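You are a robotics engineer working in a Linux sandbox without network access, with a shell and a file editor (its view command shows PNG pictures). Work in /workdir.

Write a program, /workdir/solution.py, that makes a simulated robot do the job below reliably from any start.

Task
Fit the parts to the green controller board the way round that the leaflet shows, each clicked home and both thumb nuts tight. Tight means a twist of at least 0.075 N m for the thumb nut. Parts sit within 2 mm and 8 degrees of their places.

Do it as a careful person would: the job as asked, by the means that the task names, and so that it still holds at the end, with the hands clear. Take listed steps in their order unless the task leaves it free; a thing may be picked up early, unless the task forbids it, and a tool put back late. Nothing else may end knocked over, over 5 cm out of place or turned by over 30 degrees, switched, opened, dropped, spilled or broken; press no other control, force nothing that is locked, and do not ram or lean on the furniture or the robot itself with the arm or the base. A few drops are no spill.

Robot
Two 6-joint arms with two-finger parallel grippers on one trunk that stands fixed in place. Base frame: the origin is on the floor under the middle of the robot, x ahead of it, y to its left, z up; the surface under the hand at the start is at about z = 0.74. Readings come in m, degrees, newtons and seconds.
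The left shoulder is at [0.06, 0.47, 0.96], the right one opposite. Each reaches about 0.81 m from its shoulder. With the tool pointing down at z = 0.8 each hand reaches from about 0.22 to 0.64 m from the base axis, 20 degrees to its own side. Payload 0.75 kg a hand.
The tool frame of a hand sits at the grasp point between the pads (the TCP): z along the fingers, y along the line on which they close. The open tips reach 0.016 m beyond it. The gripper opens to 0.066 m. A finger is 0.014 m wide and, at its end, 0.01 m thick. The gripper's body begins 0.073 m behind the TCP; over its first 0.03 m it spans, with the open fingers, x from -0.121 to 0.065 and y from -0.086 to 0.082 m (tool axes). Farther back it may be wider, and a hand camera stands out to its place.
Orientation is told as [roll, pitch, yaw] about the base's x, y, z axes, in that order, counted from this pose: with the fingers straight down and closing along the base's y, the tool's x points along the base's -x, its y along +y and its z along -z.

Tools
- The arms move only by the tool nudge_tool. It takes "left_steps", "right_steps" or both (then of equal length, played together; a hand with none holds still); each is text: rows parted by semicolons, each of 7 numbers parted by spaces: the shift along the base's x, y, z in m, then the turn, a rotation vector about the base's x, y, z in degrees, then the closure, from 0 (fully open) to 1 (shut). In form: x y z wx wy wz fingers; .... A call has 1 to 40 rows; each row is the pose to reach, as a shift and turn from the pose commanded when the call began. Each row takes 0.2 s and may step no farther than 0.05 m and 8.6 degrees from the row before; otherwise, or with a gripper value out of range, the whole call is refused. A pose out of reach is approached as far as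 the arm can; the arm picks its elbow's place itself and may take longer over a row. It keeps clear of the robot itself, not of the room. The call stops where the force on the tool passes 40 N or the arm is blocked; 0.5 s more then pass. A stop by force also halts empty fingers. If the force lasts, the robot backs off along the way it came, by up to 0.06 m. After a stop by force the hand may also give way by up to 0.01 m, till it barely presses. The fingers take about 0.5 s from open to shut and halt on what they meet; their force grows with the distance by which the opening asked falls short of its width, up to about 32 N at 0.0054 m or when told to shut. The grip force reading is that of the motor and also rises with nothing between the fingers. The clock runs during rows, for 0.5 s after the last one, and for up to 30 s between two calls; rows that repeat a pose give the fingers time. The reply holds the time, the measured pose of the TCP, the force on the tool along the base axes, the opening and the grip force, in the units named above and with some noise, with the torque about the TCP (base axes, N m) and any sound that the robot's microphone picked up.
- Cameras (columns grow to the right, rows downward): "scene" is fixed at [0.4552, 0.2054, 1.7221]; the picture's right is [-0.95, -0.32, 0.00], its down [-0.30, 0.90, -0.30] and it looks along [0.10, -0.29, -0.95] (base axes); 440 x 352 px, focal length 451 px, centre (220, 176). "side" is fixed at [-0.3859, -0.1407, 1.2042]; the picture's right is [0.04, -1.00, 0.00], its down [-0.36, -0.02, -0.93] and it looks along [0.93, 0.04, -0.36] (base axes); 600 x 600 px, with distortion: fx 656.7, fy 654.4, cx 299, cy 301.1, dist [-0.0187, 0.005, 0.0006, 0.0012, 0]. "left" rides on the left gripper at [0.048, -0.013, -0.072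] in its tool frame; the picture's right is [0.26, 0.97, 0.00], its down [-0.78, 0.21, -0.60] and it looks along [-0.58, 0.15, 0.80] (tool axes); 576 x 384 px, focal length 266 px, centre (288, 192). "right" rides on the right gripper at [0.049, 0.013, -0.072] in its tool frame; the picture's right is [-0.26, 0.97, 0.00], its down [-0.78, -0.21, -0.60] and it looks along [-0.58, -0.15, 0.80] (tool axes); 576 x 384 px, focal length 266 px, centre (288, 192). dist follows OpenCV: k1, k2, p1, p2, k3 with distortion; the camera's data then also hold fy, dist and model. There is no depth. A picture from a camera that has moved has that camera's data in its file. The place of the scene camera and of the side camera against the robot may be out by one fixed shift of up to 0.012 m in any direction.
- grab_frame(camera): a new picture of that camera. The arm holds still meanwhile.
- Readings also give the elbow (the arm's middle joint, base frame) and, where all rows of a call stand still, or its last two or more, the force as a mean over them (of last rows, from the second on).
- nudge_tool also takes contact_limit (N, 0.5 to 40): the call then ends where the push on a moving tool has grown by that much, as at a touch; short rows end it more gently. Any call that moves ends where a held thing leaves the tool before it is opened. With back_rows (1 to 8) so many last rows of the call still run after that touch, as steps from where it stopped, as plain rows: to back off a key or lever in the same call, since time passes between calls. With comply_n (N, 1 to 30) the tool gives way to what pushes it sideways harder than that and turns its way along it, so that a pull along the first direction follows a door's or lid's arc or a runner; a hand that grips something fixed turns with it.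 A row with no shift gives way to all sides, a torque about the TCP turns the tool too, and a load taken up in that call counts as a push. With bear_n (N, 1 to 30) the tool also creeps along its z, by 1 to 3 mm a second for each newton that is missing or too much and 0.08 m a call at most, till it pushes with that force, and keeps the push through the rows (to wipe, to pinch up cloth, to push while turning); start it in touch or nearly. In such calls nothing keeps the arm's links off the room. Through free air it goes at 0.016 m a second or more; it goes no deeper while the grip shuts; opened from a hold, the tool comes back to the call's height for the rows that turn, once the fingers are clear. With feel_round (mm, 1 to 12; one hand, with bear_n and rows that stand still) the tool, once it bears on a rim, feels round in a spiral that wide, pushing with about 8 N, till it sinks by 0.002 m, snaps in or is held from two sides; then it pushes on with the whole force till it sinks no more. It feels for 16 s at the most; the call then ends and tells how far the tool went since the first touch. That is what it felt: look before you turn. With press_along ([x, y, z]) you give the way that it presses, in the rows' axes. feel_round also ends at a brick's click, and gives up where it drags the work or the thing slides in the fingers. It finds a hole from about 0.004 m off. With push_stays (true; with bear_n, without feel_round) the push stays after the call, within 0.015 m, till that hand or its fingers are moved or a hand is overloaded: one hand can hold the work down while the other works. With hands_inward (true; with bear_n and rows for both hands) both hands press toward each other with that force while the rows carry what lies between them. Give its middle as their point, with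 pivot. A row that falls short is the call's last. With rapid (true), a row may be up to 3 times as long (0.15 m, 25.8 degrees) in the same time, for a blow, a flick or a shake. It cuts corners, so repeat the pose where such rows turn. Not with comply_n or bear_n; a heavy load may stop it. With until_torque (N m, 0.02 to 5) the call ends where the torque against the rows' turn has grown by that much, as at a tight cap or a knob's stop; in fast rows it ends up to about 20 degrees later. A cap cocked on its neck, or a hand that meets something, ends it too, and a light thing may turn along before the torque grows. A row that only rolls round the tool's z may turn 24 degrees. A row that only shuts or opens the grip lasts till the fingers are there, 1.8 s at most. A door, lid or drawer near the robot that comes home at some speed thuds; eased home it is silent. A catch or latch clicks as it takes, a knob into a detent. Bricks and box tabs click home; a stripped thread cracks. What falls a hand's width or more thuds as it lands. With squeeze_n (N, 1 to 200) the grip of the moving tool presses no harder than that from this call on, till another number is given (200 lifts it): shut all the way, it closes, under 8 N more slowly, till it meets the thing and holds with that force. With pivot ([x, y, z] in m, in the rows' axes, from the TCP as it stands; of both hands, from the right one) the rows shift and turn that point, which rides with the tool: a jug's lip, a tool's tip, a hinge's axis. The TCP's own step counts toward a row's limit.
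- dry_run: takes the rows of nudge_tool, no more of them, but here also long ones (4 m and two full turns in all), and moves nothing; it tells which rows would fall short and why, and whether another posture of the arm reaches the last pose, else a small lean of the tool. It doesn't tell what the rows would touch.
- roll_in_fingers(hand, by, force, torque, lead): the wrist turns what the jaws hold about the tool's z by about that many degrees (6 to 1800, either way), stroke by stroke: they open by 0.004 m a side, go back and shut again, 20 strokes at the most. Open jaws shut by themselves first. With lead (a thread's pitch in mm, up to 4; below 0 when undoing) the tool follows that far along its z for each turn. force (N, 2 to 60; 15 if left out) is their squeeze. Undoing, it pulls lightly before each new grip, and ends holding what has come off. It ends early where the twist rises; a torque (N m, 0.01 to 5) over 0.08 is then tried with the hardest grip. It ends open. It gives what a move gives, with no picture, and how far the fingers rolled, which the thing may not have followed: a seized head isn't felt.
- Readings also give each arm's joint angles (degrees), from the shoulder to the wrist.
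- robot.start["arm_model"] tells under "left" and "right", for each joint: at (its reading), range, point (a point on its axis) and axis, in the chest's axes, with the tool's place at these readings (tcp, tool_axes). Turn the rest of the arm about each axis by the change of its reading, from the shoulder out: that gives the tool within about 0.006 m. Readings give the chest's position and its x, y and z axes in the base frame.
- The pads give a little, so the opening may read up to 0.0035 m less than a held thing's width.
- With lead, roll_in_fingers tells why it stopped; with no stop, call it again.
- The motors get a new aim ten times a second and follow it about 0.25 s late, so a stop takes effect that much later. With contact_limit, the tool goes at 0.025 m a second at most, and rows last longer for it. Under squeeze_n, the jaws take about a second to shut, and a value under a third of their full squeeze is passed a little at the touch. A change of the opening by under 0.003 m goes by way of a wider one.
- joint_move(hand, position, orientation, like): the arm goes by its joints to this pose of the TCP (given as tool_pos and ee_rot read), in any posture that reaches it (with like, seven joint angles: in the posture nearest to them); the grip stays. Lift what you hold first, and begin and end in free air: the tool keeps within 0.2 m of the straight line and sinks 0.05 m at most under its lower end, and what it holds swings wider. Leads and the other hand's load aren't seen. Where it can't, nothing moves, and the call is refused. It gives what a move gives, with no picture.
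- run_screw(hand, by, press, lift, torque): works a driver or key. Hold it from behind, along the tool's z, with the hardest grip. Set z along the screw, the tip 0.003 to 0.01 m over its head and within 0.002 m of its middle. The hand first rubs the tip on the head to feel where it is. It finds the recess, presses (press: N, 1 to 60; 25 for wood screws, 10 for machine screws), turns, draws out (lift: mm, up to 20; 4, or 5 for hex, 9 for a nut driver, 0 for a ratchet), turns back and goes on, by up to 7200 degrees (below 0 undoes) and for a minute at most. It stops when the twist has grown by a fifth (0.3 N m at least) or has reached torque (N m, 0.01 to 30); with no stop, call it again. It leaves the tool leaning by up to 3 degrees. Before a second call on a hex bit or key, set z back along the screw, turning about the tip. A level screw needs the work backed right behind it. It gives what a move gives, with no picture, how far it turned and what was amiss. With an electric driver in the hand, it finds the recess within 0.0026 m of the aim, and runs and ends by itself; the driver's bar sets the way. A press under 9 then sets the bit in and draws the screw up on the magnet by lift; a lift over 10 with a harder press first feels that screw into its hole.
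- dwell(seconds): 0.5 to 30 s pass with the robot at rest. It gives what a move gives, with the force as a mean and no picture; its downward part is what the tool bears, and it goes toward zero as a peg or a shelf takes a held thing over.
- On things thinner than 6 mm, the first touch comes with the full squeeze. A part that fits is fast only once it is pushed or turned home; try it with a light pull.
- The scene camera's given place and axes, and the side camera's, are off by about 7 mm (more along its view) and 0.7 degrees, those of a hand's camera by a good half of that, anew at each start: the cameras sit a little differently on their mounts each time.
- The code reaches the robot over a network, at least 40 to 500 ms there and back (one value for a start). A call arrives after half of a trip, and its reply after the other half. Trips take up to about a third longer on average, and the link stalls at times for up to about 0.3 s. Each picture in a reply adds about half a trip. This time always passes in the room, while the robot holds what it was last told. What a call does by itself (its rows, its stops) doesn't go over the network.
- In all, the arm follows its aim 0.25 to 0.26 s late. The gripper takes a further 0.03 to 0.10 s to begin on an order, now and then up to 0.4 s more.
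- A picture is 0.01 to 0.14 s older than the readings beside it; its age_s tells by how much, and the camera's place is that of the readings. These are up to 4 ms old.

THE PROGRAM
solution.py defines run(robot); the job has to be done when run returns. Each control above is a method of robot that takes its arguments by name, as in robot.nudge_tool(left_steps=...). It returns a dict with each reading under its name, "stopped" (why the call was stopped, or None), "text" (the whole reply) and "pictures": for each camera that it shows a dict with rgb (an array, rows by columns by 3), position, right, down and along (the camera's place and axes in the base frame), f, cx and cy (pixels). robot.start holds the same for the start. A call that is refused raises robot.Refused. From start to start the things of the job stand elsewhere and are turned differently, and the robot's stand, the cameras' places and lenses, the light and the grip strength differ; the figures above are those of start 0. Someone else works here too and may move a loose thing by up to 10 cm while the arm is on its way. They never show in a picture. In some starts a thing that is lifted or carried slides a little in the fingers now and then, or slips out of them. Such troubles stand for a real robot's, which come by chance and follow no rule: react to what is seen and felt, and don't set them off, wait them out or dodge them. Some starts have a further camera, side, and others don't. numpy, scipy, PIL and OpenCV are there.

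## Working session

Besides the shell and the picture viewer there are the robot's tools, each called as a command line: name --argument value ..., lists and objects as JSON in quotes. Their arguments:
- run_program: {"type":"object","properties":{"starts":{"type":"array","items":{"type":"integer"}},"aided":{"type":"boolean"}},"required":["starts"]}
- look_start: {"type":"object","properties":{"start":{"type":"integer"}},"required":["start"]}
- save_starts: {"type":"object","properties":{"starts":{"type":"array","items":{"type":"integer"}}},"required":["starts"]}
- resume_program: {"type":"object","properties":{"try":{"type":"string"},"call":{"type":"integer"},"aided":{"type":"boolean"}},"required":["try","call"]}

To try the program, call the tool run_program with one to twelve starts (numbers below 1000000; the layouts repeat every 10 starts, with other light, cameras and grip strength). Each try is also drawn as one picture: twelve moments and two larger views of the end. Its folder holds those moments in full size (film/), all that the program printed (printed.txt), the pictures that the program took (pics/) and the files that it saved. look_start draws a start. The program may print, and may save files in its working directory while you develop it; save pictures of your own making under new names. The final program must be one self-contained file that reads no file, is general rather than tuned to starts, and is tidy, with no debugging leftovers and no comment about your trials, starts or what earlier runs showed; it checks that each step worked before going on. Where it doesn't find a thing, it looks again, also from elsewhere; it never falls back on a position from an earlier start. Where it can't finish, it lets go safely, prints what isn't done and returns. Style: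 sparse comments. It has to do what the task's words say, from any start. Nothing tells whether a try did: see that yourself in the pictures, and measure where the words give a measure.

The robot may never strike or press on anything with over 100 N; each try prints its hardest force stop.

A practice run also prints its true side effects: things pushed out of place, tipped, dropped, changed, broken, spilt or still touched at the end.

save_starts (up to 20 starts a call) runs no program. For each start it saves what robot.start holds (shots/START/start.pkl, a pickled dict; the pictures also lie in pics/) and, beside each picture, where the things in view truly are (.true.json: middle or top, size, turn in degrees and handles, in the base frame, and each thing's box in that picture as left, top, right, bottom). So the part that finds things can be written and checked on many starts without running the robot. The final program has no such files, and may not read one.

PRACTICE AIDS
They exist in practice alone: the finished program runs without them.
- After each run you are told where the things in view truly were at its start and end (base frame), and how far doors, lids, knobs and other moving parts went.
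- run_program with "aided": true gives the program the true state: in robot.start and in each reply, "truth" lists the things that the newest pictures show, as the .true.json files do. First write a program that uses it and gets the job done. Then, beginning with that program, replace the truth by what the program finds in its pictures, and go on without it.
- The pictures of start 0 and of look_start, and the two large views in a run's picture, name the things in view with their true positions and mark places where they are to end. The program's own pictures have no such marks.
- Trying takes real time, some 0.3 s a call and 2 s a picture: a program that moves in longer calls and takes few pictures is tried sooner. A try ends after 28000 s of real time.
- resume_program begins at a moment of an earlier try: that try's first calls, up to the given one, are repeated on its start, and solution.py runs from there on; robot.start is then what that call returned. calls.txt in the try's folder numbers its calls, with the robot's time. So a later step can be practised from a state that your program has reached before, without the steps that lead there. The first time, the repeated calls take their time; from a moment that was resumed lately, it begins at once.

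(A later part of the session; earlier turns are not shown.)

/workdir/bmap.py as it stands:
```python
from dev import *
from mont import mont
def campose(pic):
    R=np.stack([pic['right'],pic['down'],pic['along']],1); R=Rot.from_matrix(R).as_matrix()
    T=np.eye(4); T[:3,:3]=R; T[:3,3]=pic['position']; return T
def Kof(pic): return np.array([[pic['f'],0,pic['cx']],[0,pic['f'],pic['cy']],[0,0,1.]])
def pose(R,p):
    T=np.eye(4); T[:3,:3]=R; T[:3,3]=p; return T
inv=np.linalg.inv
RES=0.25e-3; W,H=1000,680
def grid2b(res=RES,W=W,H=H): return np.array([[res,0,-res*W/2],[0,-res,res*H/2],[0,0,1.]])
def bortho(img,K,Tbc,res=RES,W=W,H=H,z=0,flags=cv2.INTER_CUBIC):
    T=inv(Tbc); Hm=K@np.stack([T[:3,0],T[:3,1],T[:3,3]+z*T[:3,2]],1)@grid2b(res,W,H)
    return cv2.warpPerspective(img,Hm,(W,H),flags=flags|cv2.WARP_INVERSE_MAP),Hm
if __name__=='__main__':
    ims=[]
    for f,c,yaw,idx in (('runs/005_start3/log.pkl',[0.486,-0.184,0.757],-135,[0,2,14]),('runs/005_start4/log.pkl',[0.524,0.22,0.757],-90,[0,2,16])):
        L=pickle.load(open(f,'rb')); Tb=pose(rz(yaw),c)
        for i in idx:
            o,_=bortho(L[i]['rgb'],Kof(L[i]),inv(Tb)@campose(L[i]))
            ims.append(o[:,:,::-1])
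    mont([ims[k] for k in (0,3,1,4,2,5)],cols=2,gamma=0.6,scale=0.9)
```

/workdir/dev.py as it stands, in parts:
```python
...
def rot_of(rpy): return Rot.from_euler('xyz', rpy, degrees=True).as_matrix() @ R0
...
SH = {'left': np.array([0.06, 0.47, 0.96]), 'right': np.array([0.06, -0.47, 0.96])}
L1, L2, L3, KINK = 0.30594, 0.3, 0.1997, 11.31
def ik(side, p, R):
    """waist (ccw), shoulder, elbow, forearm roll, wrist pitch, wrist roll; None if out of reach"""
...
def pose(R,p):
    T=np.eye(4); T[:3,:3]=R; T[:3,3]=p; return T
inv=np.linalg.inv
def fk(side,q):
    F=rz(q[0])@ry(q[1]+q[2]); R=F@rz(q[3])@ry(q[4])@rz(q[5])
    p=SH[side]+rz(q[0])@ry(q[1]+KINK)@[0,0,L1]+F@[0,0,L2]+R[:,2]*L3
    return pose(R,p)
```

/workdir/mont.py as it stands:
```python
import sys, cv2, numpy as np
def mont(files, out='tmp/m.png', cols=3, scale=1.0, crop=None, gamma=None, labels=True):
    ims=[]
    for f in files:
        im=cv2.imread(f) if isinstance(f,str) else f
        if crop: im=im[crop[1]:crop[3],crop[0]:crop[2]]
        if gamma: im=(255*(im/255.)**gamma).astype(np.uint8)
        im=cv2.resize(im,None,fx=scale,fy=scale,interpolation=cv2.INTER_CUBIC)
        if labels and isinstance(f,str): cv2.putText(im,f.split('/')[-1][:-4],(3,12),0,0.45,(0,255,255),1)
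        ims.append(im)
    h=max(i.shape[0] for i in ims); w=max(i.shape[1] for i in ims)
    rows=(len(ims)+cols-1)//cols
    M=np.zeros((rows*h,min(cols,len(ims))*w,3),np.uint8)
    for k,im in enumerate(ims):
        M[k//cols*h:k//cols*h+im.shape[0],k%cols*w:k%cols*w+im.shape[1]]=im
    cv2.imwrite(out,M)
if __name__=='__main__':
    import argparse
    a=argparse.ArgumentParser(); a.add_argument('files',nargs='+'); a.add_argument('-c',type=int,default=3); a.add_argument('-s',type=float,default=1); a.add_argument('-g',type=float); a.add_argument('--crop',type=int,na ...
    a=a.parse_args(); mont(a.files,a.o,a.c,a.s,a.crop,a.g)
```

View /workdir/tmp/m.png

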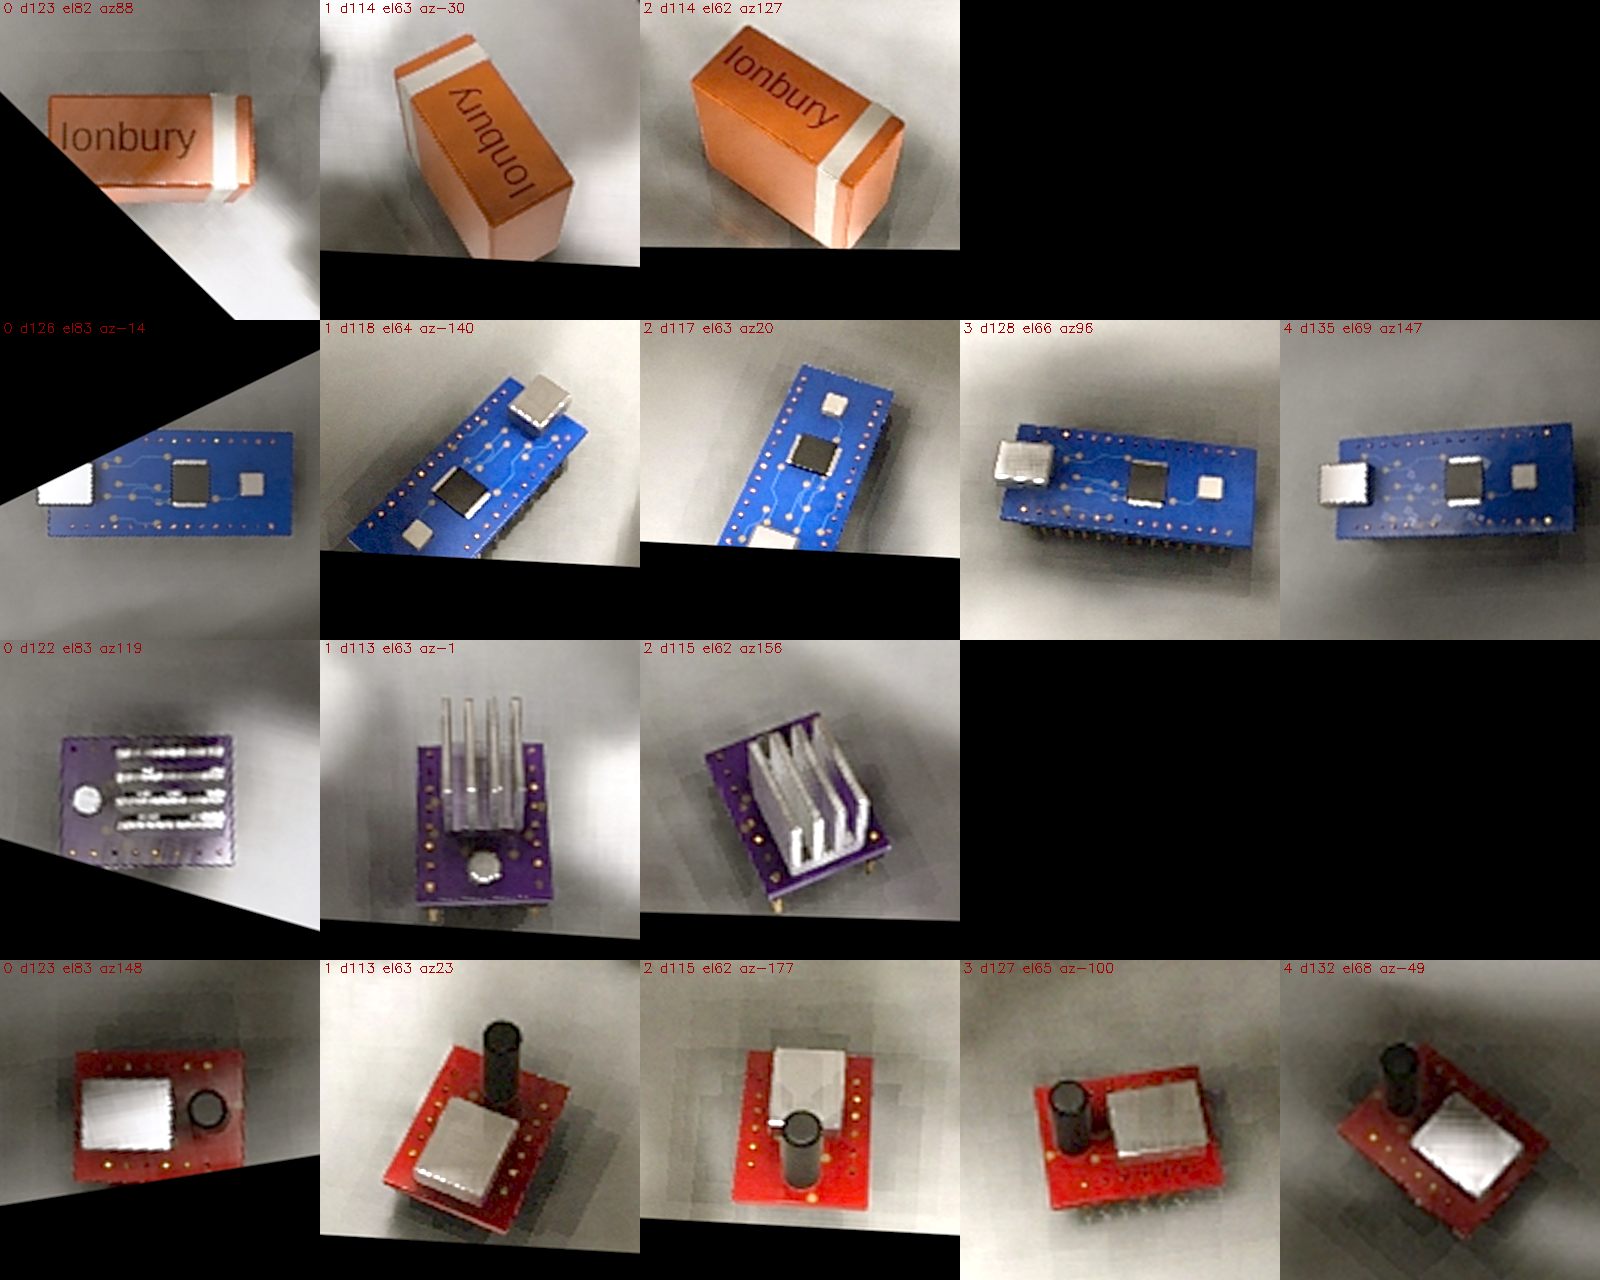

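```bash
cd /workdir && cat > tmp/k.py <<'E'
import sys; sys.path.insert(0,'/workdir')
from dev import *
np.set_printoptions(precision=3,suppress=True,linewidth=200)
def jac(side,q):
    T=fk(side,q); J=np.zeros((6,6))
    for i in range(6):
        d=np.zeros(6); d[i]=1e-3; U=fk(side,q+d)
        J[:3,i]=(U[:3,3]-T[:3,3])/np.radians(1e-3); J[3:,i]=Rot.from_matrix(U[:3,:3]@T[:3,:3].T).as_rotvec()/np.radians(1e-3)
    return J
for f,side in (('runs/005_start3/log.pkl','right'),('runs/005_start4/log.pkl','left'),('runs/009_start4/log.pkl','left')):
    L=pickle.load(open(f,'rb')); D=[];Tq=[];Q=[]
    if f.endswith('3/log.pkl'): print(L[0]['read'], L[0].keys())
    for p in L:
        r=p['read']; q=ik(side,np.array(r[side+'_tool_pos']),rot_of(r[side+'_ee_rot'])); qc=ik(side,p['cmd'][0],p['cmd'][1])
        if qc is None or np.abs(qc-q).max()>4: continue
        D.append(np.radians(qc-q)); Tq.append(jac(side,q).T@np.r_[r[side+'_force'],r[side+'_ft_torque']]); Q.append(q)
    D=np.array(D);Tq=np.array(Tq);Q=np.array(Q); print(f,len(D))
    for i in range(6):
        A=np.c_[D[:,i],np.ones(len(D))]; c,*_=np.linalg.lstsq(A,Tq[:,i],rcond=None); print(i,c,'res',(A@c-Tq[:,i]).std().round(3),'sd',Tq[:,i].std().round(3), 'dq range',np.degrees([D[:,i].min(),D[:,i].max()]))
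E
python tmp/k.py
```

```text
{'stopped': None, 'clock': 3.3, 'left_tool_pos': [0.3534, -0.0009, 0.9987], 'left_ee_rot': [0.2, 0.1, -0.2], 'left_force': [-5.4, 9.7, -1.2], 'left_ft_torque': [-0.08, -0.1, -0.01], 'left_gripper_width': 0.0663, 'left_finger_force': 0.1, 'left_joint angles': [58.1, 51.8, 0.0, 18.8, 0.0, 109.6, 57.9], 'left_elbow': [0.2043, 0.2394, 1.1004], 'right_tool_pos': [0.4858, -0.188, 0.8982], 'right_ee_rot': [-1.0, -0.6, -44.9], 'right_force': [-14.4, -11.4, -1.8], 'right_ft_torque': [0.23, -0.17, 0.0], 'right_gripper_width': 0.066, 'right_finger_force': 0.1, 'right_joint angles': [33.8, 35.4, 0.0, 68.4, -0.8, 77.0, 78.9], 'right_elbow': [0.2439, -0.3433, 1.1704], "right joints allow a turn about the tool's z of": [90.0, -250.0], 'chest position': [-0.0, 0.0001, 0.9598], 'chest axes': [[1.0, 0.0, 0.0], [0.0, 1.0, 0.0], [0.0, 0.0, 1.0]]} dict_keys(['position', 'right', 'down', 'along', 'f', 'cx', 'cy', 'age_s', 'rgb', 'tag', 'cam', 'read', 'cmd'])
runs/005_start3/log.pkl 36
0 [-38.196  -0.042] res 0.609 sd 0.631 dq range [-0.655  0.501]
1 [49.106  1.581] res 1.229 sd 1.524 dq range [-2.599  1.366]
2 [-63.79    0.457] res 4.338 sd 4.507 dq range [-3.446  2.169]
3 [-1.292 -0.019] res 0.227 sd 0.228 dq range [-1.202  1.105]
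4 [6.413 0.589] res 3.193 sd 3.196 dq range [-2.577  1.803]
5 [-1.18   0.003] res 0.048 sd 0.049 dq range [-1.269  0.924]
runs/005_start4/log.pkl 35
0 [-4.223 -0.055] res 0.731 sd 0.732 dq range [-0.723  0.431]
1 [42.354  1.397] res 0.786 sd 1.208 dq range [-2.916  0.926]
2 [-116.753   -0.281] res 4.064 sd 4.572 dq range [-2.426  1.479]
3 [-0.574 -0.045] res 0.184 sd 0.185 dq range [-1.126  0.944]
4 [29.004  0.44 ] res 3.319 sd 3.356 dq range [-2.118  1.298]
5 [-1.459 -0.006] res 0.04 sd 0.043 dq range [-1.219  0.984]
runs/009_start4/log.pkl 47
0 [-26.544  -0.092] res 0.267 sd 0.271 dq range [-0.155  0.222]
1 [52.365 -1.881] res 0.279 sd 0.322 dq range [-0.535  0.213]
2 [-20.884  -1.71 ] res 0.255 sd 0.27 dq range [-0.394  0.626]
3 [31.526 -0.028] res 0.164 sd 0.211 dq range [-0.541  0.58 ]
4 [10.889 -0.193] res 0.173 sd 0.18 dq range [-0.832  0.201]
5 [-0.38   0.003] res 0.044 sd 0.044 dq range [-0.79  0.56]
```

```bash
cd /workdir && python -c "
import pickle,numpy as np
from dev import *
np.set_printoptions(precision=4,suppress=True,linewidth=200)
s=pickle.load(open('shots/0/start.pkl','rb'))
for side in ('left','right'):
    m=s['arm_model'][side]
    print(side,{k:v for k,v in m.items() if k!='joints'} if isinstance(m,dict) else m)
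    print(ik(side,np.array(s[side+'_tool_pos']),rot_of(s[side+'_ee_rot'])))
    if isinstance(m,dict) and 'joints' in m:
        for j in m['joints']: print(j)
print(s['text'][:1500])
print({k:(v if k!='rgb' else v.shape) for k,v in s['pictures']['right'].items()})
"

```

```text
left {'at': [61.07, 23.34, 0.0, 51.56, 0.02, 105.99, 60.94], 'range': [[-175.0, 175.0], [-104.0, 70.0], [0.0, 0.0], [2.0, 178.0], [-175.0, 175.0], [-105.0, 126.0], [-175.0, 175.0]], 'point': [[0.06, 0.47, -0.0481], [0.06, 0.47, 0.0], [0.06, 0.47, 0.0], [0.1439, 0.3181, 0.2519], [0.2374, 0.1491, 0.304], [0.2841, 0.0646, 0.33], [0.2833, 0.066, 0.2253]], 'axis': [[0.0, 0.0, -1.0], [0.8752, 0.4838, 0.0], [0.0, 0.0, 0.0], [0.8752, 0.4838, 0.0], [-0.4671, 0.845, -0.2605], [0.8752, 0.4837, -0.0003], [0.0077, -0.0134, 0.9999]], 'slides': [False, False, False, False, False, False, False], 'tcp': [0.2826, 0.0673, 0.1303], 'tool_axes': [[-1.0, 0.0015, 0.007], [0.0016, 0.9999, 0.0134], [-0.0069, 0.0134, -0.9999]]}
[-61.0733  23.2681  51.6463   0.04   105.9793 -60.9598]
right {'at': [34.07, 0.18, 0.0, 98.9, 0.02, 81.43, 33.9], 'range': [[-175.0, 175.0], [-104.0, 70.0], [0.0, 0.0], [2.0, 178.0], [-175.0, 175.0], [-105.0, 126.0], [-175.0, 175.0]], 'point': [[0.06, -0.47, -0.048], [0.06, -0.47, 0.0], [0.06, -0.47, 0.0], [0.1101, -0.4361, 0.2998], [0.2737, -0.3255, 0.2682], [0.3555, -0.2702, 0.2525], [0.3547, -0.2707, 0.1477]], 'axis': [[0.0, 0.0, 1.0], [-0.5601, 0.8284, 0.0], [0.0, 0.0, 0.0], [-0.5601, 0.8284, 0.0], [0.818, 0.5531, -0.1578], [-0.5601, 0.8284, 0.0003], [-0.0076, -0.0047, -1.0]], 'slides': [False, False, False, False, False, False, False], 'tcp': [0.3541, -0.2711, 0.0527], 'tool_axes': [[-1.0, -0.002, 0.0068], [-0.0021, 1.0, -0.0047], [-0.0068, -0.0047, -1.0]]}
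[34.116   0.0851 99.009  -0.0252 81.4053 34.0188]
clock: 0.0
left_tool_pos: [0.2827, 0.0673, 1.0903]
left_ee_rot: [0.8, 0.4, -0.1]
left_force: [0.3, 0.6, -0.9]
left_ft_torque: [-0.01, 0.03, -0.02]
left_gripper_width: 0.066
left_finger_force: 0.0
left_joint angles: [61.1, 23.3, 0.0, 51.6, 0.0, 106.0, 60.9]
left_elbow: [0.1431, 0.318, 1.2132]
right_tool_pos: [0.3539, -0.271, 1.0128]
right_ee_rot: [-0.3, 0.4, 0.1]
right_force: [0.3, 0.4, 0.5]
right_ft_torque: [-0.03, 0.06, -0.02]
right_gripper_width: 0.0658
right_finger_force: 0.0
right_joint angles: [34.1, 0.2, 0.0, 98.9, 0.0, 81.4, 33.9]
right_elbow: [0.1126, -0.4346, 1.2604]
chest position: [-0.0001, 0.0, 0.9601]
chest axes: [[1.0, -0.0002, 0.0], [0.0002, 1.0, 0.0], [0.0, 0.0, 1.0]]
{'position': array([ 0.306 , -0.2578,  1.0855]), 'right': array([ 0.2539,  0.9672, -0.0073]), 'down': array([ 0.781 , -0.2006,  0.5915]), 'along': array([ 0.5707, -0.1559, -0.8063]), 'f': 266.5, 'cx': 288.0, 'cy': 192.0, 'age_s': 0.048, 'rgb': (384, 576, 3)}
```

```bash
cd /workdir && sed -i 's/L1, L2, L3, KINK = 0.30594, 0.3, 0.1997, 11.31/L1, L2, L3, KINK = 0.30585, 0.3, 0.1997, 11.227/' dev.py && cp tmp/pviews.pkl tmp/pviews_old.pkl && python calib.py; python -c "
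import pickle,numpy as np
from dev import *
from bmap import campose
np.set_printoptions(precision=4,suppress=True,linewidth=200)
E=[];H={'left':[],'right':[]}
for k in range(20):
  s=pickle.load(open(f'shots/{k}/start.pkl','rb'))
  if k<10: print(k,s['chest position'],s['left_tool_pos'],s['right_tool_pos'],s['left_gripper_width'],list(s['pictures']),s['pictures']['left']['f'],s['pictures']['right']['f'])
  for side in ('left','right'):
    m=s['arm_model'][side]; P=np.array(m['point']); E.append([np.linalg.norm(P[3]-P[1]),np.linalg.norm(P[5]-P[3]),np.linalg.norm(m['tcp']-P[5]),*np.abs(P[1])])
    H[side].append(inv(pose(rot_of(s[side+'_ee_rot']),s[side+'_tool_pos']))@campose(s['pictures'][side]))
print(np.mean(E,0),np.std(E,0))
for side in H: print(np.mean(H[side],0)[:3],np.std(H[side],0)[:3].max(0))
"; python -c "
import json
for t in json.load(open('/workdir/shots/4/pics/000_scene.true.json'))['things']: print(t['name'],t['centre'],t.get('yaw'))"
```

```text
[-133.9232    0.465    -0.1811    0.7626   -0.5233    0.0491   -0.0799   -3.1615    3.152     6.8344   -0.0009   -0.3267    0.4713    3.224     1.5077   -3.1481] [0.1652 0.1562 0.1744 0.186  0.1599 0.1504]
[[-0.2551 -0.776  -0.5769  0.0483]
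 [ 0.9669 -0.2051 -0.1517  0.0128]
 [-0.0006 -0.5965  0.8026 -0.0729]
 [ 0.      0.      0.      1.    ]]
[-89.4415   0.5267   0.2089   0.762   -0.048   -0.0228   0.1128  -2.435    1.3944  -1.5787   0.1494   0.0794   0.0422   1.4013  -0.3781   2.1189] [0.1734 0.3351 0.3003 0.1595 0.171  0.1135]
[[ 0.2565 -0.7755 -0.577   0.0483]
 [ 0.9665  0.2059  0.153  -0.0125]
 [ 0.0001 -0.5969  0.8023 -0.0728]
 [ 0.      0.      0.      1.    ]]
{'plug-in relay': 3, 'thumb nut': 5, 'cartridge fuse': 5, 'processor module': 5, 'driver module': 3, 'wide terminal block': 5, 'narrow terminal block': 5, 'radio module': 5, 'push-on knob': 5, 'display module': 6}
0 [-0.0001, 0.0, 0.9601] [0.2827, 0.0673, 1.0903] [0.3539, -0.271, 1.0128] 0.066 ['scene', 'right', 'left', 'side'] 266.5 266.5
1 [0.0001, -0.0001, 0.96] [0.349, 0.0575, 0.9646] [0.3598, -0.2134, 1.0225] 0.0658 ['scene', 'right', 'left', 'side'] 266.5 266.5
2 [-0.0, -0.0, 0.9599] [0.3505, 0.0497, 0.9652] [0.3379, -0.2863, 1.0404] 0.0661 ['scene', 'right', 'left', 'side'] 266.5 266.5
3 [-0.0, 0.0001, 0.9598] [0.3539, -0.0014, 0.9631] [0.3953, -0.4707, 1.0363] 0.0663 ['scene', 'right', 'left', 'side'] 266.5 266.5
4 [-0.0001, 0.0001, 0.9599] [0.3721, 0.4545, 1.0032] [0.3532, -0.0146, 0.9633] 0.0661 ['scene', 'right', 'left', 'side'] 266.5 266.5
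5 [-0.0001, -0.0001, 0.96] [0.3823, 0.3699, 1.0941] [0.3533, 0.0149, 0.9639] 0.0659 ['scene', 'right', 'left', 'side'] 266.5 266.5
6 [-0.0001, 0.0001, 0.96] [0.3534, 0.0069, 0.9629] [0.399, -0.303, 1.0625] 0.066 ['scene', 'right', 'left', 'side'] 266.5 266.5
7 [-0.0, -0.0, 0.9599] [0.3794, 0.3845, 0.9967] [0.2888, 0.0182, 0.9641] 0.0661 ['scene', 'right', 'left', 'side'] 266.5 266.5
8 [0.0001, 0.0, 0.9601] [0.3523, 0.0311, 0.9962] [0.3943, -0.3653, 1.0533] 0.066 ['scene', 'right', 'left', 'side'] 266.5 266.5
9 [0.0001, 0.0002, 0.9599] [0.3506, 0.0507, 1.0249] [0.3463, -0.2348, 1.0584] 0.0661 ['scene', 'right', 'left', 'side'] 266.5 266.5
[0.3059 0.3    0.1997 0.06   0.47   0.    ] [0. 0. 0. 0. 0. 0.]
[[ 0.2563 -0.7756 -0.5768  0.048 ]
 [ 0.9666  0.2056  0.1531 -0.0128]
 [-0.0002 -0.5968  0.8024 -0.0728]] [0.0009 0.0007 0.0009 0.0006]
[[-0.2556 -0.7757 -0.577   0.0483]
 [ 0.9668 -0.2053 -0.1523  0.0127]
 [-0.0003 -0.5968  0.8024 -0.0727]] [0.001  0.0008 0.001  0.0004]
driver module [0.318, 0.096, 0.751] -118.0
driver module [0.33, 0.391, 0.751] -133.0
driver module [0.319, 0.344, 0.751] -28.0
plug-in relay [0.53, -0.057, 0.755] 58.0
plug-in relay [0.298, 0.139, 0.755] -89.0
processor module [0.509, 0.485, 0.747] 77.0
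radio module [0.388, 0.323, 0.751] -112.0
wide terminal block [0.421, 0.377, 0.751] 121.0
narrow terminal block [0.424, 0.449, 0.751] 81.0
cartridge fuse [0.406, 0.274, 0.751] -26.0
display module [0.382, 0.022, 0.748] -146.0
thumb nut [0.368, 0.156, 0.746] 97.0
thumb nut [0.361, 0.277, 0.746] 177.0
push-on knob [0.395, 0.113, 0.748] -9.0
brown mailer left inner wall [0.385, -0.264, 0.741] None
brown mailer left wall top [0.385, -0.293, 0.741] None
```

```bash
mkdir -p /workdir/src && cd /workdir/src && cat > geometry.py <<'E'
import cv2
import numpy as np
from scipy import ndimage
from scipy.optimize import least_squares
from scipy.spatial.transform import Rotation

# Lengths are in millimetres and angles in degrees; poses are 4x4 matrices.

inv = np.linalg.inv
norm = np.linalg.norm
DOWN = np.diag([-1.0, 1.0, -1.0])
SHOULDER = {'left': np.array([60.0, 470.0, 960.0]), 'right': np.array([60.0, -470.0, 960.0])}
UPPER_ARM, FOREARM, WRIST_TO_TCP, KINK = 305.85, 300.0, 199.7, 11.227


def rz(a):
    c, s = np.cos(np.radians(a)), np.sin(np.radians(a))
    return np.array([[c, -s, 0], [s, c, 0], [0, 0, 1]])


def ry(a):
    c, s = np.cos(np.radians(a)), np.sin(np.radians(a))
    return np.array([[c, 0, s], [0, 1, 0], [-s, 0, c]])


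def rotation(vector):
    return cv2.Rodrigues(np.radians(np.asarray(vector, float)))[0]


def rotvec(R):
    return Rotation.from_matrix(R[:3, :3]).as_rotvec(degrees=True)


def pose(R=None, p=(0, 0, 0)):
    T = np.eye(4)
    T[:3, 3] = p
    if R is not None:
        T[:3, :3] = R
    return T


def twist(x):
    return pose(rotation(x[3:6]), x[:3])


def untwist(T):
    return np.r_[T[:3, 3], rotvec(T)]


def shifted(T, d):
    return pose(T[:3, :3], T[:3, 3] + d)


def lifted(T, dz):
    return shifted(T, (0, 0, dz))


def apply(T, points):
    return np.asarray(points, float) @ T[:3, :3].T + T[:3, 3]


def wrap(a):
    return (a + 180) % 360 - 180


def heading(v):
    return np.degrees(np.arctan2(v[1], v[0]))


def tilt(T):
    return np.degrees(np.arccos(np.clip(T[2, 2], -1, 1)))


def tool_pose(p, yaw, lean=0.0):
    """Fingers down, then leant so that they point ahead along yaw with the camera underneath."""
    return pose(rz(yaw) @ ry(-lean) @ DOWN, p)


def forward(side, q):
    base = rz(q[0])
    fore = base @ ry(q[1] + q[2])
    R = fore @ rz(q[3]) @ ry(q[4]) @ rz(q[5])
    upper = (base @ ry(q[1] + KINK))[:, 2]
    return pose(R, SHOULDER[side] + UPPER_ARM * upper + FOREARM * fore[:, 2] + WRIST_TO_TCP * R[:, 2])


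def inverse(side, T):
    """Waist, shoulder, elbow, forearm roll, wrist pitch and wrist roll, or None out of reach."""
    w = T[:3, 3] - WRIST_TO_TCP * T[:3, 2] - SHOULDER[side]
    c = (w @ w - UPPER_ARM ** 2 - FOREARM ** 2) / (2 * UPPER_ARM * FOREARM)
    if abs(c) > 1:
        return None
    bend = np.arccos(c)
    upper = np.arctan2(np.hypot(w[0], w[1]), w[2])
    upper -= np.arctan2(FOREARM * np.sin(bend), UPPER_ARM + FOREARM * c)
    q = [heading(w), np.degrees(upper) - KINK, np.degrees(bend) + KINK]
    M = (rz(q[0]) @ ry(q[1] + q[2])).T @ T[:3, :3]
    return np.array(q + [heading(M[:, 2]), tilt(M), heading((-M[2, 0], M[2, 1]))])


def jacobian(side, q):
    T = forward(side, q)
    columns = []
    for step in np.eye(6) * 0.01:
        U = forward(side, q + step)
        columns.append(np.r_[U[:3, 3] - T[:3, 3], rotvec(U @ inv(T))] / 0.01)
    return np.array(columns).T
E
cd /workdir && python -c "
import sys; sys.path.insert(0,'src')
from geometry import *
import dev
np.set_printoptions(precision=3,suppress=True)
T=tool_pose([400,-200,800],20,15); q=inverse('right',T); print(q,dev.ik('right',T[:3,3]/1000,T[:3,:3])); print(forward('right',q)-T); print(dev.fk('right',q)[:3,:3]-T[:3,:3])
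"

```

```text
[ 40.886  24.245 111.861 -10.55   30.263  29.371] [ 40.886  24.245 111.861 -10.55   30.263  29.371]
[[ 0.  0. -0. -0.]
 [ 0.  0.  0. -0.]
 [ 0.  0.  0. -0.]
 [ 0.  0.  0.  0.]]
[[-0. -0.  0.]
 [-0.  0.  0.]
 [-0.  0.  0.]]
```

```bash
cd /workdir && cat > xh.py <<'E'
"""experimental hand"""
import sys,pickle; sys.path.insert(0,'/workdir/src')
from geometry import *
np.set_printoptions(precision=2,suppress=True,linewidth=200)
def rpy_of(R): return Rotation.from_matrix(R[:3,:3]@DOWN).as_euler('xyz',degrees=True)
def campose(pic):
    R=Rotation.from_matrix(np.stack([pic['right'],pic['down'],pic['along']],1)).as_matrix(); return pose(R,pic['position']*1000)
HE={s:pose(Rotation.from_matrix([[.256*-k,-.7756,-.5769],[.9667,-.2054*k,-.1527*k],[0,-.5968,.8024]]).as_matrix(),[48.2,12.75*k,-72.8]) for s,k in (('left',-1),('right',1))}
class Hand:
    def __init__(s,robot,side,dq=np.zeros(6),log=None):
        s.r,s.side,s.dq=robot,side,np.array(dq,float); s.last=robot.start; s.cmd=s.read(); s.g=0.; s.log=[] if log is None else log; s.trace=[]
        s.lag=np.array([[-.15,.2,-.3,-.3,-.3,-.3],[.15,2.5,.8,.3,.3,.3]])
    def read(s): return pose(Rotation.from_euler('xyz',s.last[s.side+'_ee_rot'],degrees=True).as_matrix()@DOWN,np.array(s.last[s.side+'_tool_pos'])*1000)
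    def q(s): return inverse(s.side,s.read())
    def qc(s): return inverse(s.side,s.cmd)
    def tool(s): return forward(s.side,s.q()+s.dq)
    def force(s): return np.array(s.last.get(s.side+'_mean force',s.last[s.side+'_force']))
    def note(s,tag=''):
        s.trace.append(dict(tag=tag,t=s.last['clock'],q=s.q(),qc=s.qc(),T=s.tool(),f=s.force(),tq=s.last[s.side+'_ft_torque'],w=s.last[s.side+'_gripper_width']*1000,gf=s.last[s.side+'_finger_force'],stopped=s.last['stopped'],text=s.last['text'],keys=list(s.last)))
    def send(s,poses,g=None,tag='',**kw):
        g=s.g if g is None else g
        while poses:
            part,poses=poses[:40],poses[40:]
            t=';'.join(' '.join('%.5f'%v for v in [*((T[:3,3]-s.cmd[:3,3])/1000),*rotvec(T@inv(s.cmd)),g]) for T in part)
            s.last=s.r.nudge_tool(**{s.side+'_steps':t},**kw); s.cmd=part[-1]; s.g=g
            if s.last['stopped']: s.cmd=s.read(); s.note(tag); return s.last
        s.note(tag); return s.last
    def joints_to(s,qs,step=45,turn=8,**kw):
        rows=[]; a=s.qc()
        for b in qs:
            fine=[forward(s.side,a+(b-a)*k/10) for k in range(11)]
            n=int(np.ceil(max(max(norm(U[:3,3]-T[:3,3])/step,norm(rotvec(U@inv(T)))/turn) for T,U in zip(fine,fine[1:]))*10+1e-6))
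            rows+=[forward(s.side,a+(b-a)*k/n) for k in range(1,n+1)]; a=b
        return s.send(rows,**kw)
    def want(s,T): 
        q=inverse(s.side,T); return q-s.dq
    def jump(s,T):
        U=forward(s.side,s.want(T)); s.last=s.r.joint_move(hand=s.side,position=list(U[:3,3]/1000),orientation=list(rpy_of(U))); s.cmd=U; s.note('jump')
    def comp(s,target,tol=0.04):
        q=s.q(); d=target-q; qc=s.qc()
        return np.where(d>tol,target-s.lag[0],np.where(d<-tol,target-s.lag[1],qc))
    def learn(s,q0):
        q=s.q(); e=q-s.qc()
        for j in range(6):
            if abs(q[j]-q0[j])>0.2:
                k=int(q[j]<q0[j]); s.lag[k,j]+=0.5*(e[j]-s.lag[k,j])
    def step(s,T,step=25,**kw):
        q0=s.q(); r=s.joints_to([s.comp(s.want(T))],step=step,**kw)
        if not r['stopped']: s.learn(q0)
        s.trace[-1]['target']=T
        return r
    def line(s,T,step=25,**kw):
        A=s.tool(); n=max(1,int(np.ceil(norm(T[:3,3]-A[:3,3])/20))); w=rotvec(T@inv(A))
        way=[s.want(pose(rotation(w*k/n)@A[:3,:3],A[:3,3]+(T[:3,3]-A[:3,3])*k/n)) for k in range(n+1)]
        qs=[b-np.where(b>a,s.lag[0],s.lag[1])*(np.abs(b-a)>0.02) for a,b in zip(way,way[1:])]
        r=s.joints_to(qs,step=step,**kw); s.trace[-1]['target']=T; return r
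    def travel(s,T,z=850,**kw):
        A=s.tool(); up=lifted(A,max(0,z-A[2,3])); over=lifted(T,max(25,z-T[2,3]))
        s.joints_to([s.want(lifted(up,12)),s.want(lifted(over,12))]); return s.line(T,**kw)
    def grip(s,g,n=4,**kw): return s.send([s.cmd]*n,g=g,tag='grip',**kw)
    def snap(s,tag='',**extra):
        pic=dict(s.r.grab_frame(camera=s.side)['pictures'][s.side]); pic.update(tag=tag,cam=s.side,q=s.q(),w=s.last[s.side+'_gripper_width']*1000,**extra); s.log.append(pic); return pic
def err(H,T):
    A=H.tool(); return np.r_[A[:3,3]-T[:3,3],rotvec(A@inv(T))]
E
cat > solution.py <<'E'
import sys; sys.path.insert(0,'/workdir')
from xh import *
def parts(robot,A,B):
    seen=set()
    B.jump(tool_pose([300,-350,1000],30))
    A.jump(tool_pose([380,380,950],0))
    spot=np.array([350,10,900.])
    def present(tag):
        A.travel(tool_pose(spot,-55),z=900); 
        B.line(tool_pose(spot+[-38,-75,0],62,65),step=45)
        for dy in (0,-60,-120,70):
            A.joints_to([A.want(tool_pose(spot,-55+dy))]); B.snap(tag,other=A.q(),ow=A.last['left_gripper_width']*1000)
        B.line(tool_pose(spot+[-80,-170,10],62,65),step=45)
    B.jump(tool_pose(spot+[-80,-170,10],62,65))
    for t in robot.start['truth']:
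        if 'size' not in t or t['size'][0]>0.1 or t['name'] in seen: continue
        c=np.array(t['centre'])*1000; v=c-SHOULDER['left']
        if np.hypot(*v[:2])>570: continue
        seen.add(t['name']); az=heading(v)
        yaw=az+(t['yaw']-az+90)%180-90
        h=t['size'][2]*1000; c[2]=740+max(h*0.6,10)+9
        T=tool_pose(c,yaw); w=t['size'][1]*1000
        A.travel(lifted(T,30)); A.snap(t['name']+' above')
        A.grip(1-(w+20)/66); A.step(lifted(T,12)); A.step(lifted(T,5)); A.step(T); A.snap(t['name']+' before')
        A.grip(1.0); A.snap(t['name']+' shut'); A.line(lifted(T,80)); A.snap(t['name']+' held')
        print(t['name'],'w',A.trace[-1]['w'],A.trace[-1]['gf'])
        present(t['name']+' side')
        A.travel(lifted(T,12),z=900); A.step(lifted(T,5)); A.step(lifted(T,1)); A.grip(1-(w+20)/66); A.line(lifted(T,60)); A.grip(0)
def fine(robot,A,B):
    s=1 if A.side=='left' else -1
    B.jump(tool_pose([250,-520*s,1000],0))
    A.jump(tool_pose([330,330*s,950],0))
    rng=np.random.default_rng(int(robot.start['left_tool_pos'][0]*1e4))
    for g in (0,0.25,0.5,0.75,1,0):
        A.grip(g); A.snap('fingers')
    for k in range(14):
        r=rng.uniform(300,580); a=-s*rng.uniform(35,70) 
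        p=SHOULDER[A.side]+rz(a)@[r,0,0]; p[2]=830; T=tool_pose(p,a+rng.uniform(-60,60))
        A.travel(T,z=870); A.trace[-1]['tag']='arrive'
        for j in range(1,9): A.step(lifted(T,-3*j),tag='down')
        for j in range(3): A.step(lifted(T,-24),tag='stay')
def run(robot):
    log=[]; start4=abs(robot.start['left_tool_pos'][1]-0.4545)<0.002
    left=robot.start['left_tool_pos'][1]>0.2
    A=Hand(robot,'left' if left else 'right',[0.15,0.08,0.04,1.40,-0.38,2.12] if start4 else np.zeros(6),log); B=Hand(robot,'right' if left else 'left',log=log)
    try: (parts if start4 else fine)(robot,A,B)
    finally: pickle.dump(dict(log=log,A=A.trace,B=B.trace),open('log.pkl','wb'))
E
python - <<'E'
import sys; sys.path.insert(0,'/workdir')
from xh import *
spot=np.array([350,10,900.])
for d in ([-38,-75,0],[-80,-170,10]): 
    T=tool_pose(spot+d,62,65); print(inverse('right',T)); C=T@HE['right']; print(C[:3,3],apply(inv(C),spot+[0,0,-10]))
for dy in (0,-60,-120,70): print(inverse('left',tool_pose(spot,-55+dy)))
E
```

```text
[  55.74   14.48  132.38  169.3    32.17 -173.57]
[ 260.2  -135.26  887.08] [  8.39 -31.25 167.7 ]
[  50.22   -0.5   153.01  162.65   38.32 -171.26]
[ 218.2  -230.26  897.08] [ 24.53 -64.42 265.31]
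[-57.77  42.51  55.38   0.    82.11  -2.77]
[-57.77  42.51  55.38   0.    82.11  57.23]
[-57.77  42.51  55.38   0.    82.11 117.23]
[-57.77  42.51  55.38   0.    82.11 -72.77]
```

```bash
cd /workdir && python - <<'E'
import re
s=open('src/geometry.py').read()
s=s.replace("""    return np.array(q + [heading(M[:, 2]), tilt(M), heading((-M[2, 0], M[2, 1]))])
""","""    roll, pitch, spin = heading(M[:, 2]), tilt(M), heading((-M[2, 0], M[2, 1]))
    if abs(roll) > 90:
        roll, pitch, spin = wrap(roll + 180), -pitch, wrap(spin + 180)
    return np.array(q + [roll, pitch, spin])
""")
open('src/geometry.py','w').write(s)
s=open('solution.py').read()
s=s.replace("tool_pose(spot+[-38,-75,0],62,65)","tool_pose(spot+[-28,-58,10],58,90)").replace("tool_pose(spot+[-80,-170,10],62,65)","tool_pose(spot+[-60,-120,20],58,90)")
open('solution.py','w').write(s)
from xh import *
spot=np.array([350,10,900.])
for d in ([-28,-58,10],[-60,-120,20]): 
    T=tool_pose(spot+d,58,90); print(inverse('right',T)); C=T@HE['right']; u=apply(inv(C),spot+[0,0,-10]); print(C[:3,3],u,u[:2]/u[2]*266+[288,192])
E
```

```text
[ 58.28  29.1  131.61   0.29 -70.71  -0.1 ]
[ 272.61 -102.98  861.8 ] [  1.65 -58.6  126.94] [291.45  69.2 ]
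[ 56.92  22.49 146.41  -1.1  -78.91   0.21]
[ 240.61 -164.98  871.8 ] [   4.61 -109.03  176.09] [294.97  27.3 ]
```

```bash
cd /workdir && sed -i 's/spot+\[-28,-58,10\]/spot+[-34,-66,10]/' solution.py
```

```text
(no output)
```

run_program --starts '[4,3,7]' --aided true

```text
start 4: the program ran to its end; ended at 425 s after 313 calls; force stops 0; side effects: none; picture: runs/010_start4/film.png
truly, at the start (base frame, m): driver module middle [0.318, 0.096, 0.751], turned -118.0 degrees; driver module middle [0.33, 0.391, 0.751], turned -133.0 degrees; driver module middle [0.319, 0.344, 0.751], turned -28.0 degrees; plug-in relay middle [0.53, -0.057, 0.755], turned 58.0 degrees; plug-in relay middle [0.298, 0.139, 0.755], turned -89.0 degrees; processor module middle [0.509, 0.485, 0.747], turned 77.0 degrees; radio module middle [0.388, 0.323, 0.751], turned -112.0 degrees; wide terminal block middle [0.421, 0.377, 0.751], turned 121.0 degrees; narrow terminal block middle [0.424, 0.449, 0.751], turned 81.0 degrees; cartridge fuse middle [0.406, 0.274, 0.751], turned -26.0 degrees; display module middle [0.382, 0.022, 0.748], turned -146.0 degrees; thumb nut middle [0.368, 0.156, 0.746], turned 97.0 degrees; thumb nut middle [0.361, 0.277, 0.746], turned 177.0 degrees; push-on knob middle [0.395, 0.113, 0.748], turned -9.0 degrees; brown mailer left inner wall middle [0.385, -0.264, 0.741], turned to -0.0 degrees (shut 90.0, open 0.0); brown mailer left wall top middle [0.385, -0.293, 0.741], turned to -0.0 degrees (shut 90.0, open 0.0)
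truly, at the end (base frame, m): driver module middle [0.316, 0.098, 0.751], turned -119.0 degrees; driver module middle [0.33, 0.391, 0.751], turned -133.0 degrees; driver module middle [0.319, 0.344, 0.751], turned -28.0 degrees; plug-in relay middle [0.53, -0.057, 0.755], turned 58.0 degrees; plug-in relay middle [0.293, 0.141, 0.755], turned -90.0 degrees; processor module middle [0.511, 0.484, 0.747], turned 76.0 degrees; radio module middle [0.385, 0.325, 0.751], turned -114.0 degrees; wide terminal block middle [0.423, 0.371, 0.751], turned 119.0 degrees; narrow terminal block middle [0.423, 0.448, 0.751], turned 80.0 degrees; cartridge fuse middle [0.403, 0.269, 0.751], turned -27.0 degrees; display module middle [0.384, 0.02, 0.748], turned -146.0 degrees; thumb nut middle [0.355, 0.061, 0.746], turned 107.0 degrees; thumb nut middle [0.361, 0.277, 0.746], turned 177.0 degrees; push-on knob middle [0.392, 0.107, 0.748], turned -8.0 degrees; brown mailer left inner wall middle [0.385, -0.264, 0.741], turned to -0.0 degrees (shut 90.0, open 0.0); brown mailer left wall top middle [0.385, -0.293, 0.741], turned to -0.0 degrees (shut 90.0, open 0.0)
truly, parts that move: brown mailer left inner wall turns from 90 (shut) to 0 (open) degrees: -0 at the start, -0 to -0 on the way, -0 at the end; brown mailer left wall top turns from 90 (shut) to 0 (open) degrees: -0 at the start, -0 to -0 on the way, -0 at the end; brown mailer left front ear turns from 90 (shut) to 0 (open) degrees: -0 at the start, -0 to -0 on the way, -0 at the end; brown mailer front wall turns from 90 (shut) to 0 (open) degrees: 0 at the start, 0 to 0 on the way, 0 at the end
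solution.py:14: UserWarning: Gimbal lock detected. Setting third angle to zero since it is not possible to uniquely determine all angles.
  B.jump(tool_pose(spot+[-60,-120,20],58,90))
driver module w 14.9 33.4
plug-in relay w 11.799999999999999 33.2
processor module w 17.8 33.4
radio module w 15.5 32.6
wide terminal block w 13.799999999999999 33.1
narrow terminal block w 14.0 33.1
cartridge fuse w 11.1 32.6
display module w 33.0 33.1
thumb nut w 0.4 26.4
push-on knob w 20.8 33.0

start 3: the program ran to its end; ended at 190 s after 196 calls; force stops 0; side effects: none; picture: runs/010_start3/film.png
truly, at the start (base frame, m): driver module middle [0.516, 0.002, 0.751], turned -172.0 degrees; driver module middle [0.365, -0.158, 0.751], turned 116.0 degrees; driver module middle [0.51, 0.122, 0.751], turned -176.0 degrees; plug-in relay middle [0.31, -0.084, 0.755], turned -23.0 degrees; plug-in relay middle [0.193, -0.32, 0.755], turned -32.0 degrees; processor module middle [0.651, -0.075, 0.747], turned 86.0 degrees; radio module middle [0.274, -0.293, 0.751], turned -55.0 degrees; wide terminal block middle [0.345, -0.254, 0.751], turned -11.0 degrees; narrow terminal block middle [0.303, -0.171, 0.751], turned 22.0 degrees; cartridge fuse middle [0.262, -0.16, 0.751], turned 163.0 degrees; display module middle [0.421, -0.071, 0.748], turned -129.0 degrees; thumb nut middle [0.252, -0.26, 0.746], turned -27.0 degrees; thumb nut middle [0.397, -0.027, 0.746], turned -155.0 degrees; push-on knob middle [0.21, -0.13, 0.748], turned -39.0 degrees; controller leaflet middle [0.563, -0.387, 0.873], turned -144.0 degrees; mailer leaflet middle [0.204, -0.809, 0.873], turned -135.0 degrees
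truly, at the end (base frame, m): driver module middle [0.516, 0.002, 0.751], turned -172.0 degrees; driver module middle [0.365, -0.158, 0.751], turned 116.0 degrees; driver module middle [0.51, 0.122, 0.751], turned -176.0 degrees; plug-in relay middle [0.31, -0.084, 0.755], turned -23.0 degrees; processor module middle [0.651, -0.075, 0.747], turned 86.0 degrees; radio module middle [0.274, -0.293, 0.751], turned -55.0 degrees; wide terminal block middle [0.345, -0.254, 0.751], turned -11.0 degrees; narrow terminal block middle [0.303, -0.171, 0.751], turned 22.0 degrees; cartridge fuse middle [0.262, -0.16, 0.751], turned 163.0 degrees; display module middle [0.421, -0.071, 0.748], turned -129.0 degrees; thumb nut middle [0.252, -0.26, 0.746], turned -27.0 degrees; thumb nut middle [0.397, -0.027, 0.746], turned -155.0 degrees; push-on knob middle [0.21, -0.13, 0.748], turned -39.0 degrees; controller leaflet middle [0.563, -0.387, 0.873], turned -144.0 degrees

start 7: the program ran to its end; ended at 195 s after 196 calls; force stops 0; side effects: none; picture: runs/010_start7/film.png
truly, at the start (base frame, m): driver module middle [0.335, 0.351, 0.751], turned -75.0 degrees; driver module middle [0.308, 0.491, 0.751], turned 144.0 degrees; driver module middle [0.306, 0.228, 0.751], turned -169.0 degrees; plug-in relay middle [0.367, 0.165, 0.755], turned -47.0 degrees; plug-in relay middle [0.379, 0.231, 0.755], turned -110.0 degrees; processor module middle [0.441, 0.433, 0.747], turned -24.0 degrees; radio module middle [0.347, 0.286, 0.751], turned -98.0 degrees; wide terminal block middle [0.422, 0.071, 0.751], turned 99.0 degrees; narrow terminal block middle [0.307, 0.186, 0.751], turned 85.0 degrees; cartridge fuse middle [0.363, 0.024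, 0.751], turned -94.0 degrees; display module middle [0.53, 0.474, 0.748], turned -57.0 degrees; thumb nut middle [0.372, 0.34, 0.746], turned -3.0 degrees; thumb nut middle [0.467, -0.061, 0.746], turned -40.0 degrees; push-on knob middle [0.308, 0.115, 0.748], turned -8.0 degrees; brown mailer left inner wall middle [0.385, -0.263, 0.741], turned to -0.0 degrees (shut 90.0, open 0.0); brown mailer left wall top middle [0.385, -0.292, 0.741], turned to -0.0 degrees (shut 90.0, open 0.0)
truly, at the end (base frame, m): driver module middle [0.335, 0.351, 0.751], turned -75.0 degrees; driver module middle [0.308, 0.491, 0.751], turned 144.0 degrees; driver module middle [0.306, 0.228, 0.751], turned -169.0 degrees; plug-in relay middle [0.367, 0.165, 0.755], turned -47.0 degrees; plug-in relay middle [0.379, 0.231, 0.755], turned -110.0 degrees; processor module middle [0.441, 0.433, 0.747], turned -24.0 degrees; radio module middle [0.347, 0.286, 0.751], turned -98.0 degrees; wide terminal block middle [0.422, 0.071, 0.751], turned 99.0 degrees; narrow terminal block middle [0.307, 0.186, 0.751], turned 85.0 degrees; cartridge fuse middle [0.363, 0.024, 0.751], turned -94.0 degrees; display module middle [0.53, 0.474, 0.748], turned -57.0 degrees; thumb nut middle [0.372, 0.34, 0.746], turned -3.0 degrees; thumb nut middle [0.467, -0.061, 0.746], turned -40.0 degrees; push-on knob middle [0.308, 0.115, 0.748], turned -8.0 degrees; brown mailer right front ear middle [0.314, -0.522, 0.741], turned to -0.0 degrees (shut 90.0, open 0.0); brown mailer front wall middle [0.313, -0.427, 0.741], turned to 0.0 degrees (shut 90.0, open 0.0)
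truly, parts that move: brown mailer left inner wall turns from 90 (shut) to 0 (open) degrees: -0 at the start, -0 to -0 on the way, -0 at the end; brown mailer left wall top turns from 90 (shut) to 0 (open) degrees: -0 at the start, -0 to -0 on the way, -0 at the end; brown mailer front wall turns from 90 (shut) to 0 (open) degrees: 0 at the start, 0 to 0 on the way, 0 at the end; brown mailer right front ear turns from 90 (shut) to 0 (open) degrees: -0 at the start, -0 to -0 on the way, -0 at the end
```

```bash
cd /workdir && cat > sh2.py <<'E'
import sys,pickle,cv2,numpy as np,argparse
from mont import mont
a=argparse.ArgumentParser(); a.add_argument('f'); a.add_argument('idx',nargs='*'); a.add_argument('-c',type=int,default=3); a.add_argument('-s',type=float,default=1); a.add_argument('-g',type=float); a.add_argument('--crop',type=int,nargs=4); a.add_argument('-r',action='store_true'); a.add_argument('-l',action='store_true')
a=a.parse_args()
L=pickle.load(open(a.f if a.f.endswith('pkl') else f'runs/{a.f}/log.pkl','rb'))['log']
if a.l: print(' '.join(f"{i}:{p['tag']}" for i,p in enumerate(L))); sys.exit()
idx=[]
for t in a.idx: idx+=[int(t)] if t.lstrip('-').isdigit() else [i for i,p in enumerate(L) if all(w in p['tag'] for w in t.split('+'))]
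ims=[]
for i in idx:
    im=L[i]['rgb']; im=(cv2.imdecode(im,1) if im.ndim==1 else im)[:,:,::-1].copy()
    if a.crop: im=im[a.crop[1]:a.crop[3],a.crop[0]:a.crop[2]].copy()
    if a.r: im=im[::-1,::-1].copy()
    if a.g: im=(255*(im/255.)**a.g).astype(np.uint8)
    im=cv2.resize(im,None,fx=a.s,fy=a.s,interpolation=cv2.INTER_CUBIC)
    cv2.putText(im,f"{i} {L[i]['tag']}",(3,12),0,0.45,(0,255,255),1)
    ims.append(im)
mont(ims,cols=a.c)
E
python sh2.py 010_start4 nut+above nut+before nut+shut nut+held driver+above driver+before driver+shut driver+held 4 5 6 7 -c 4 -s 0.75 -g 0.7
```

```text
(no output)
```

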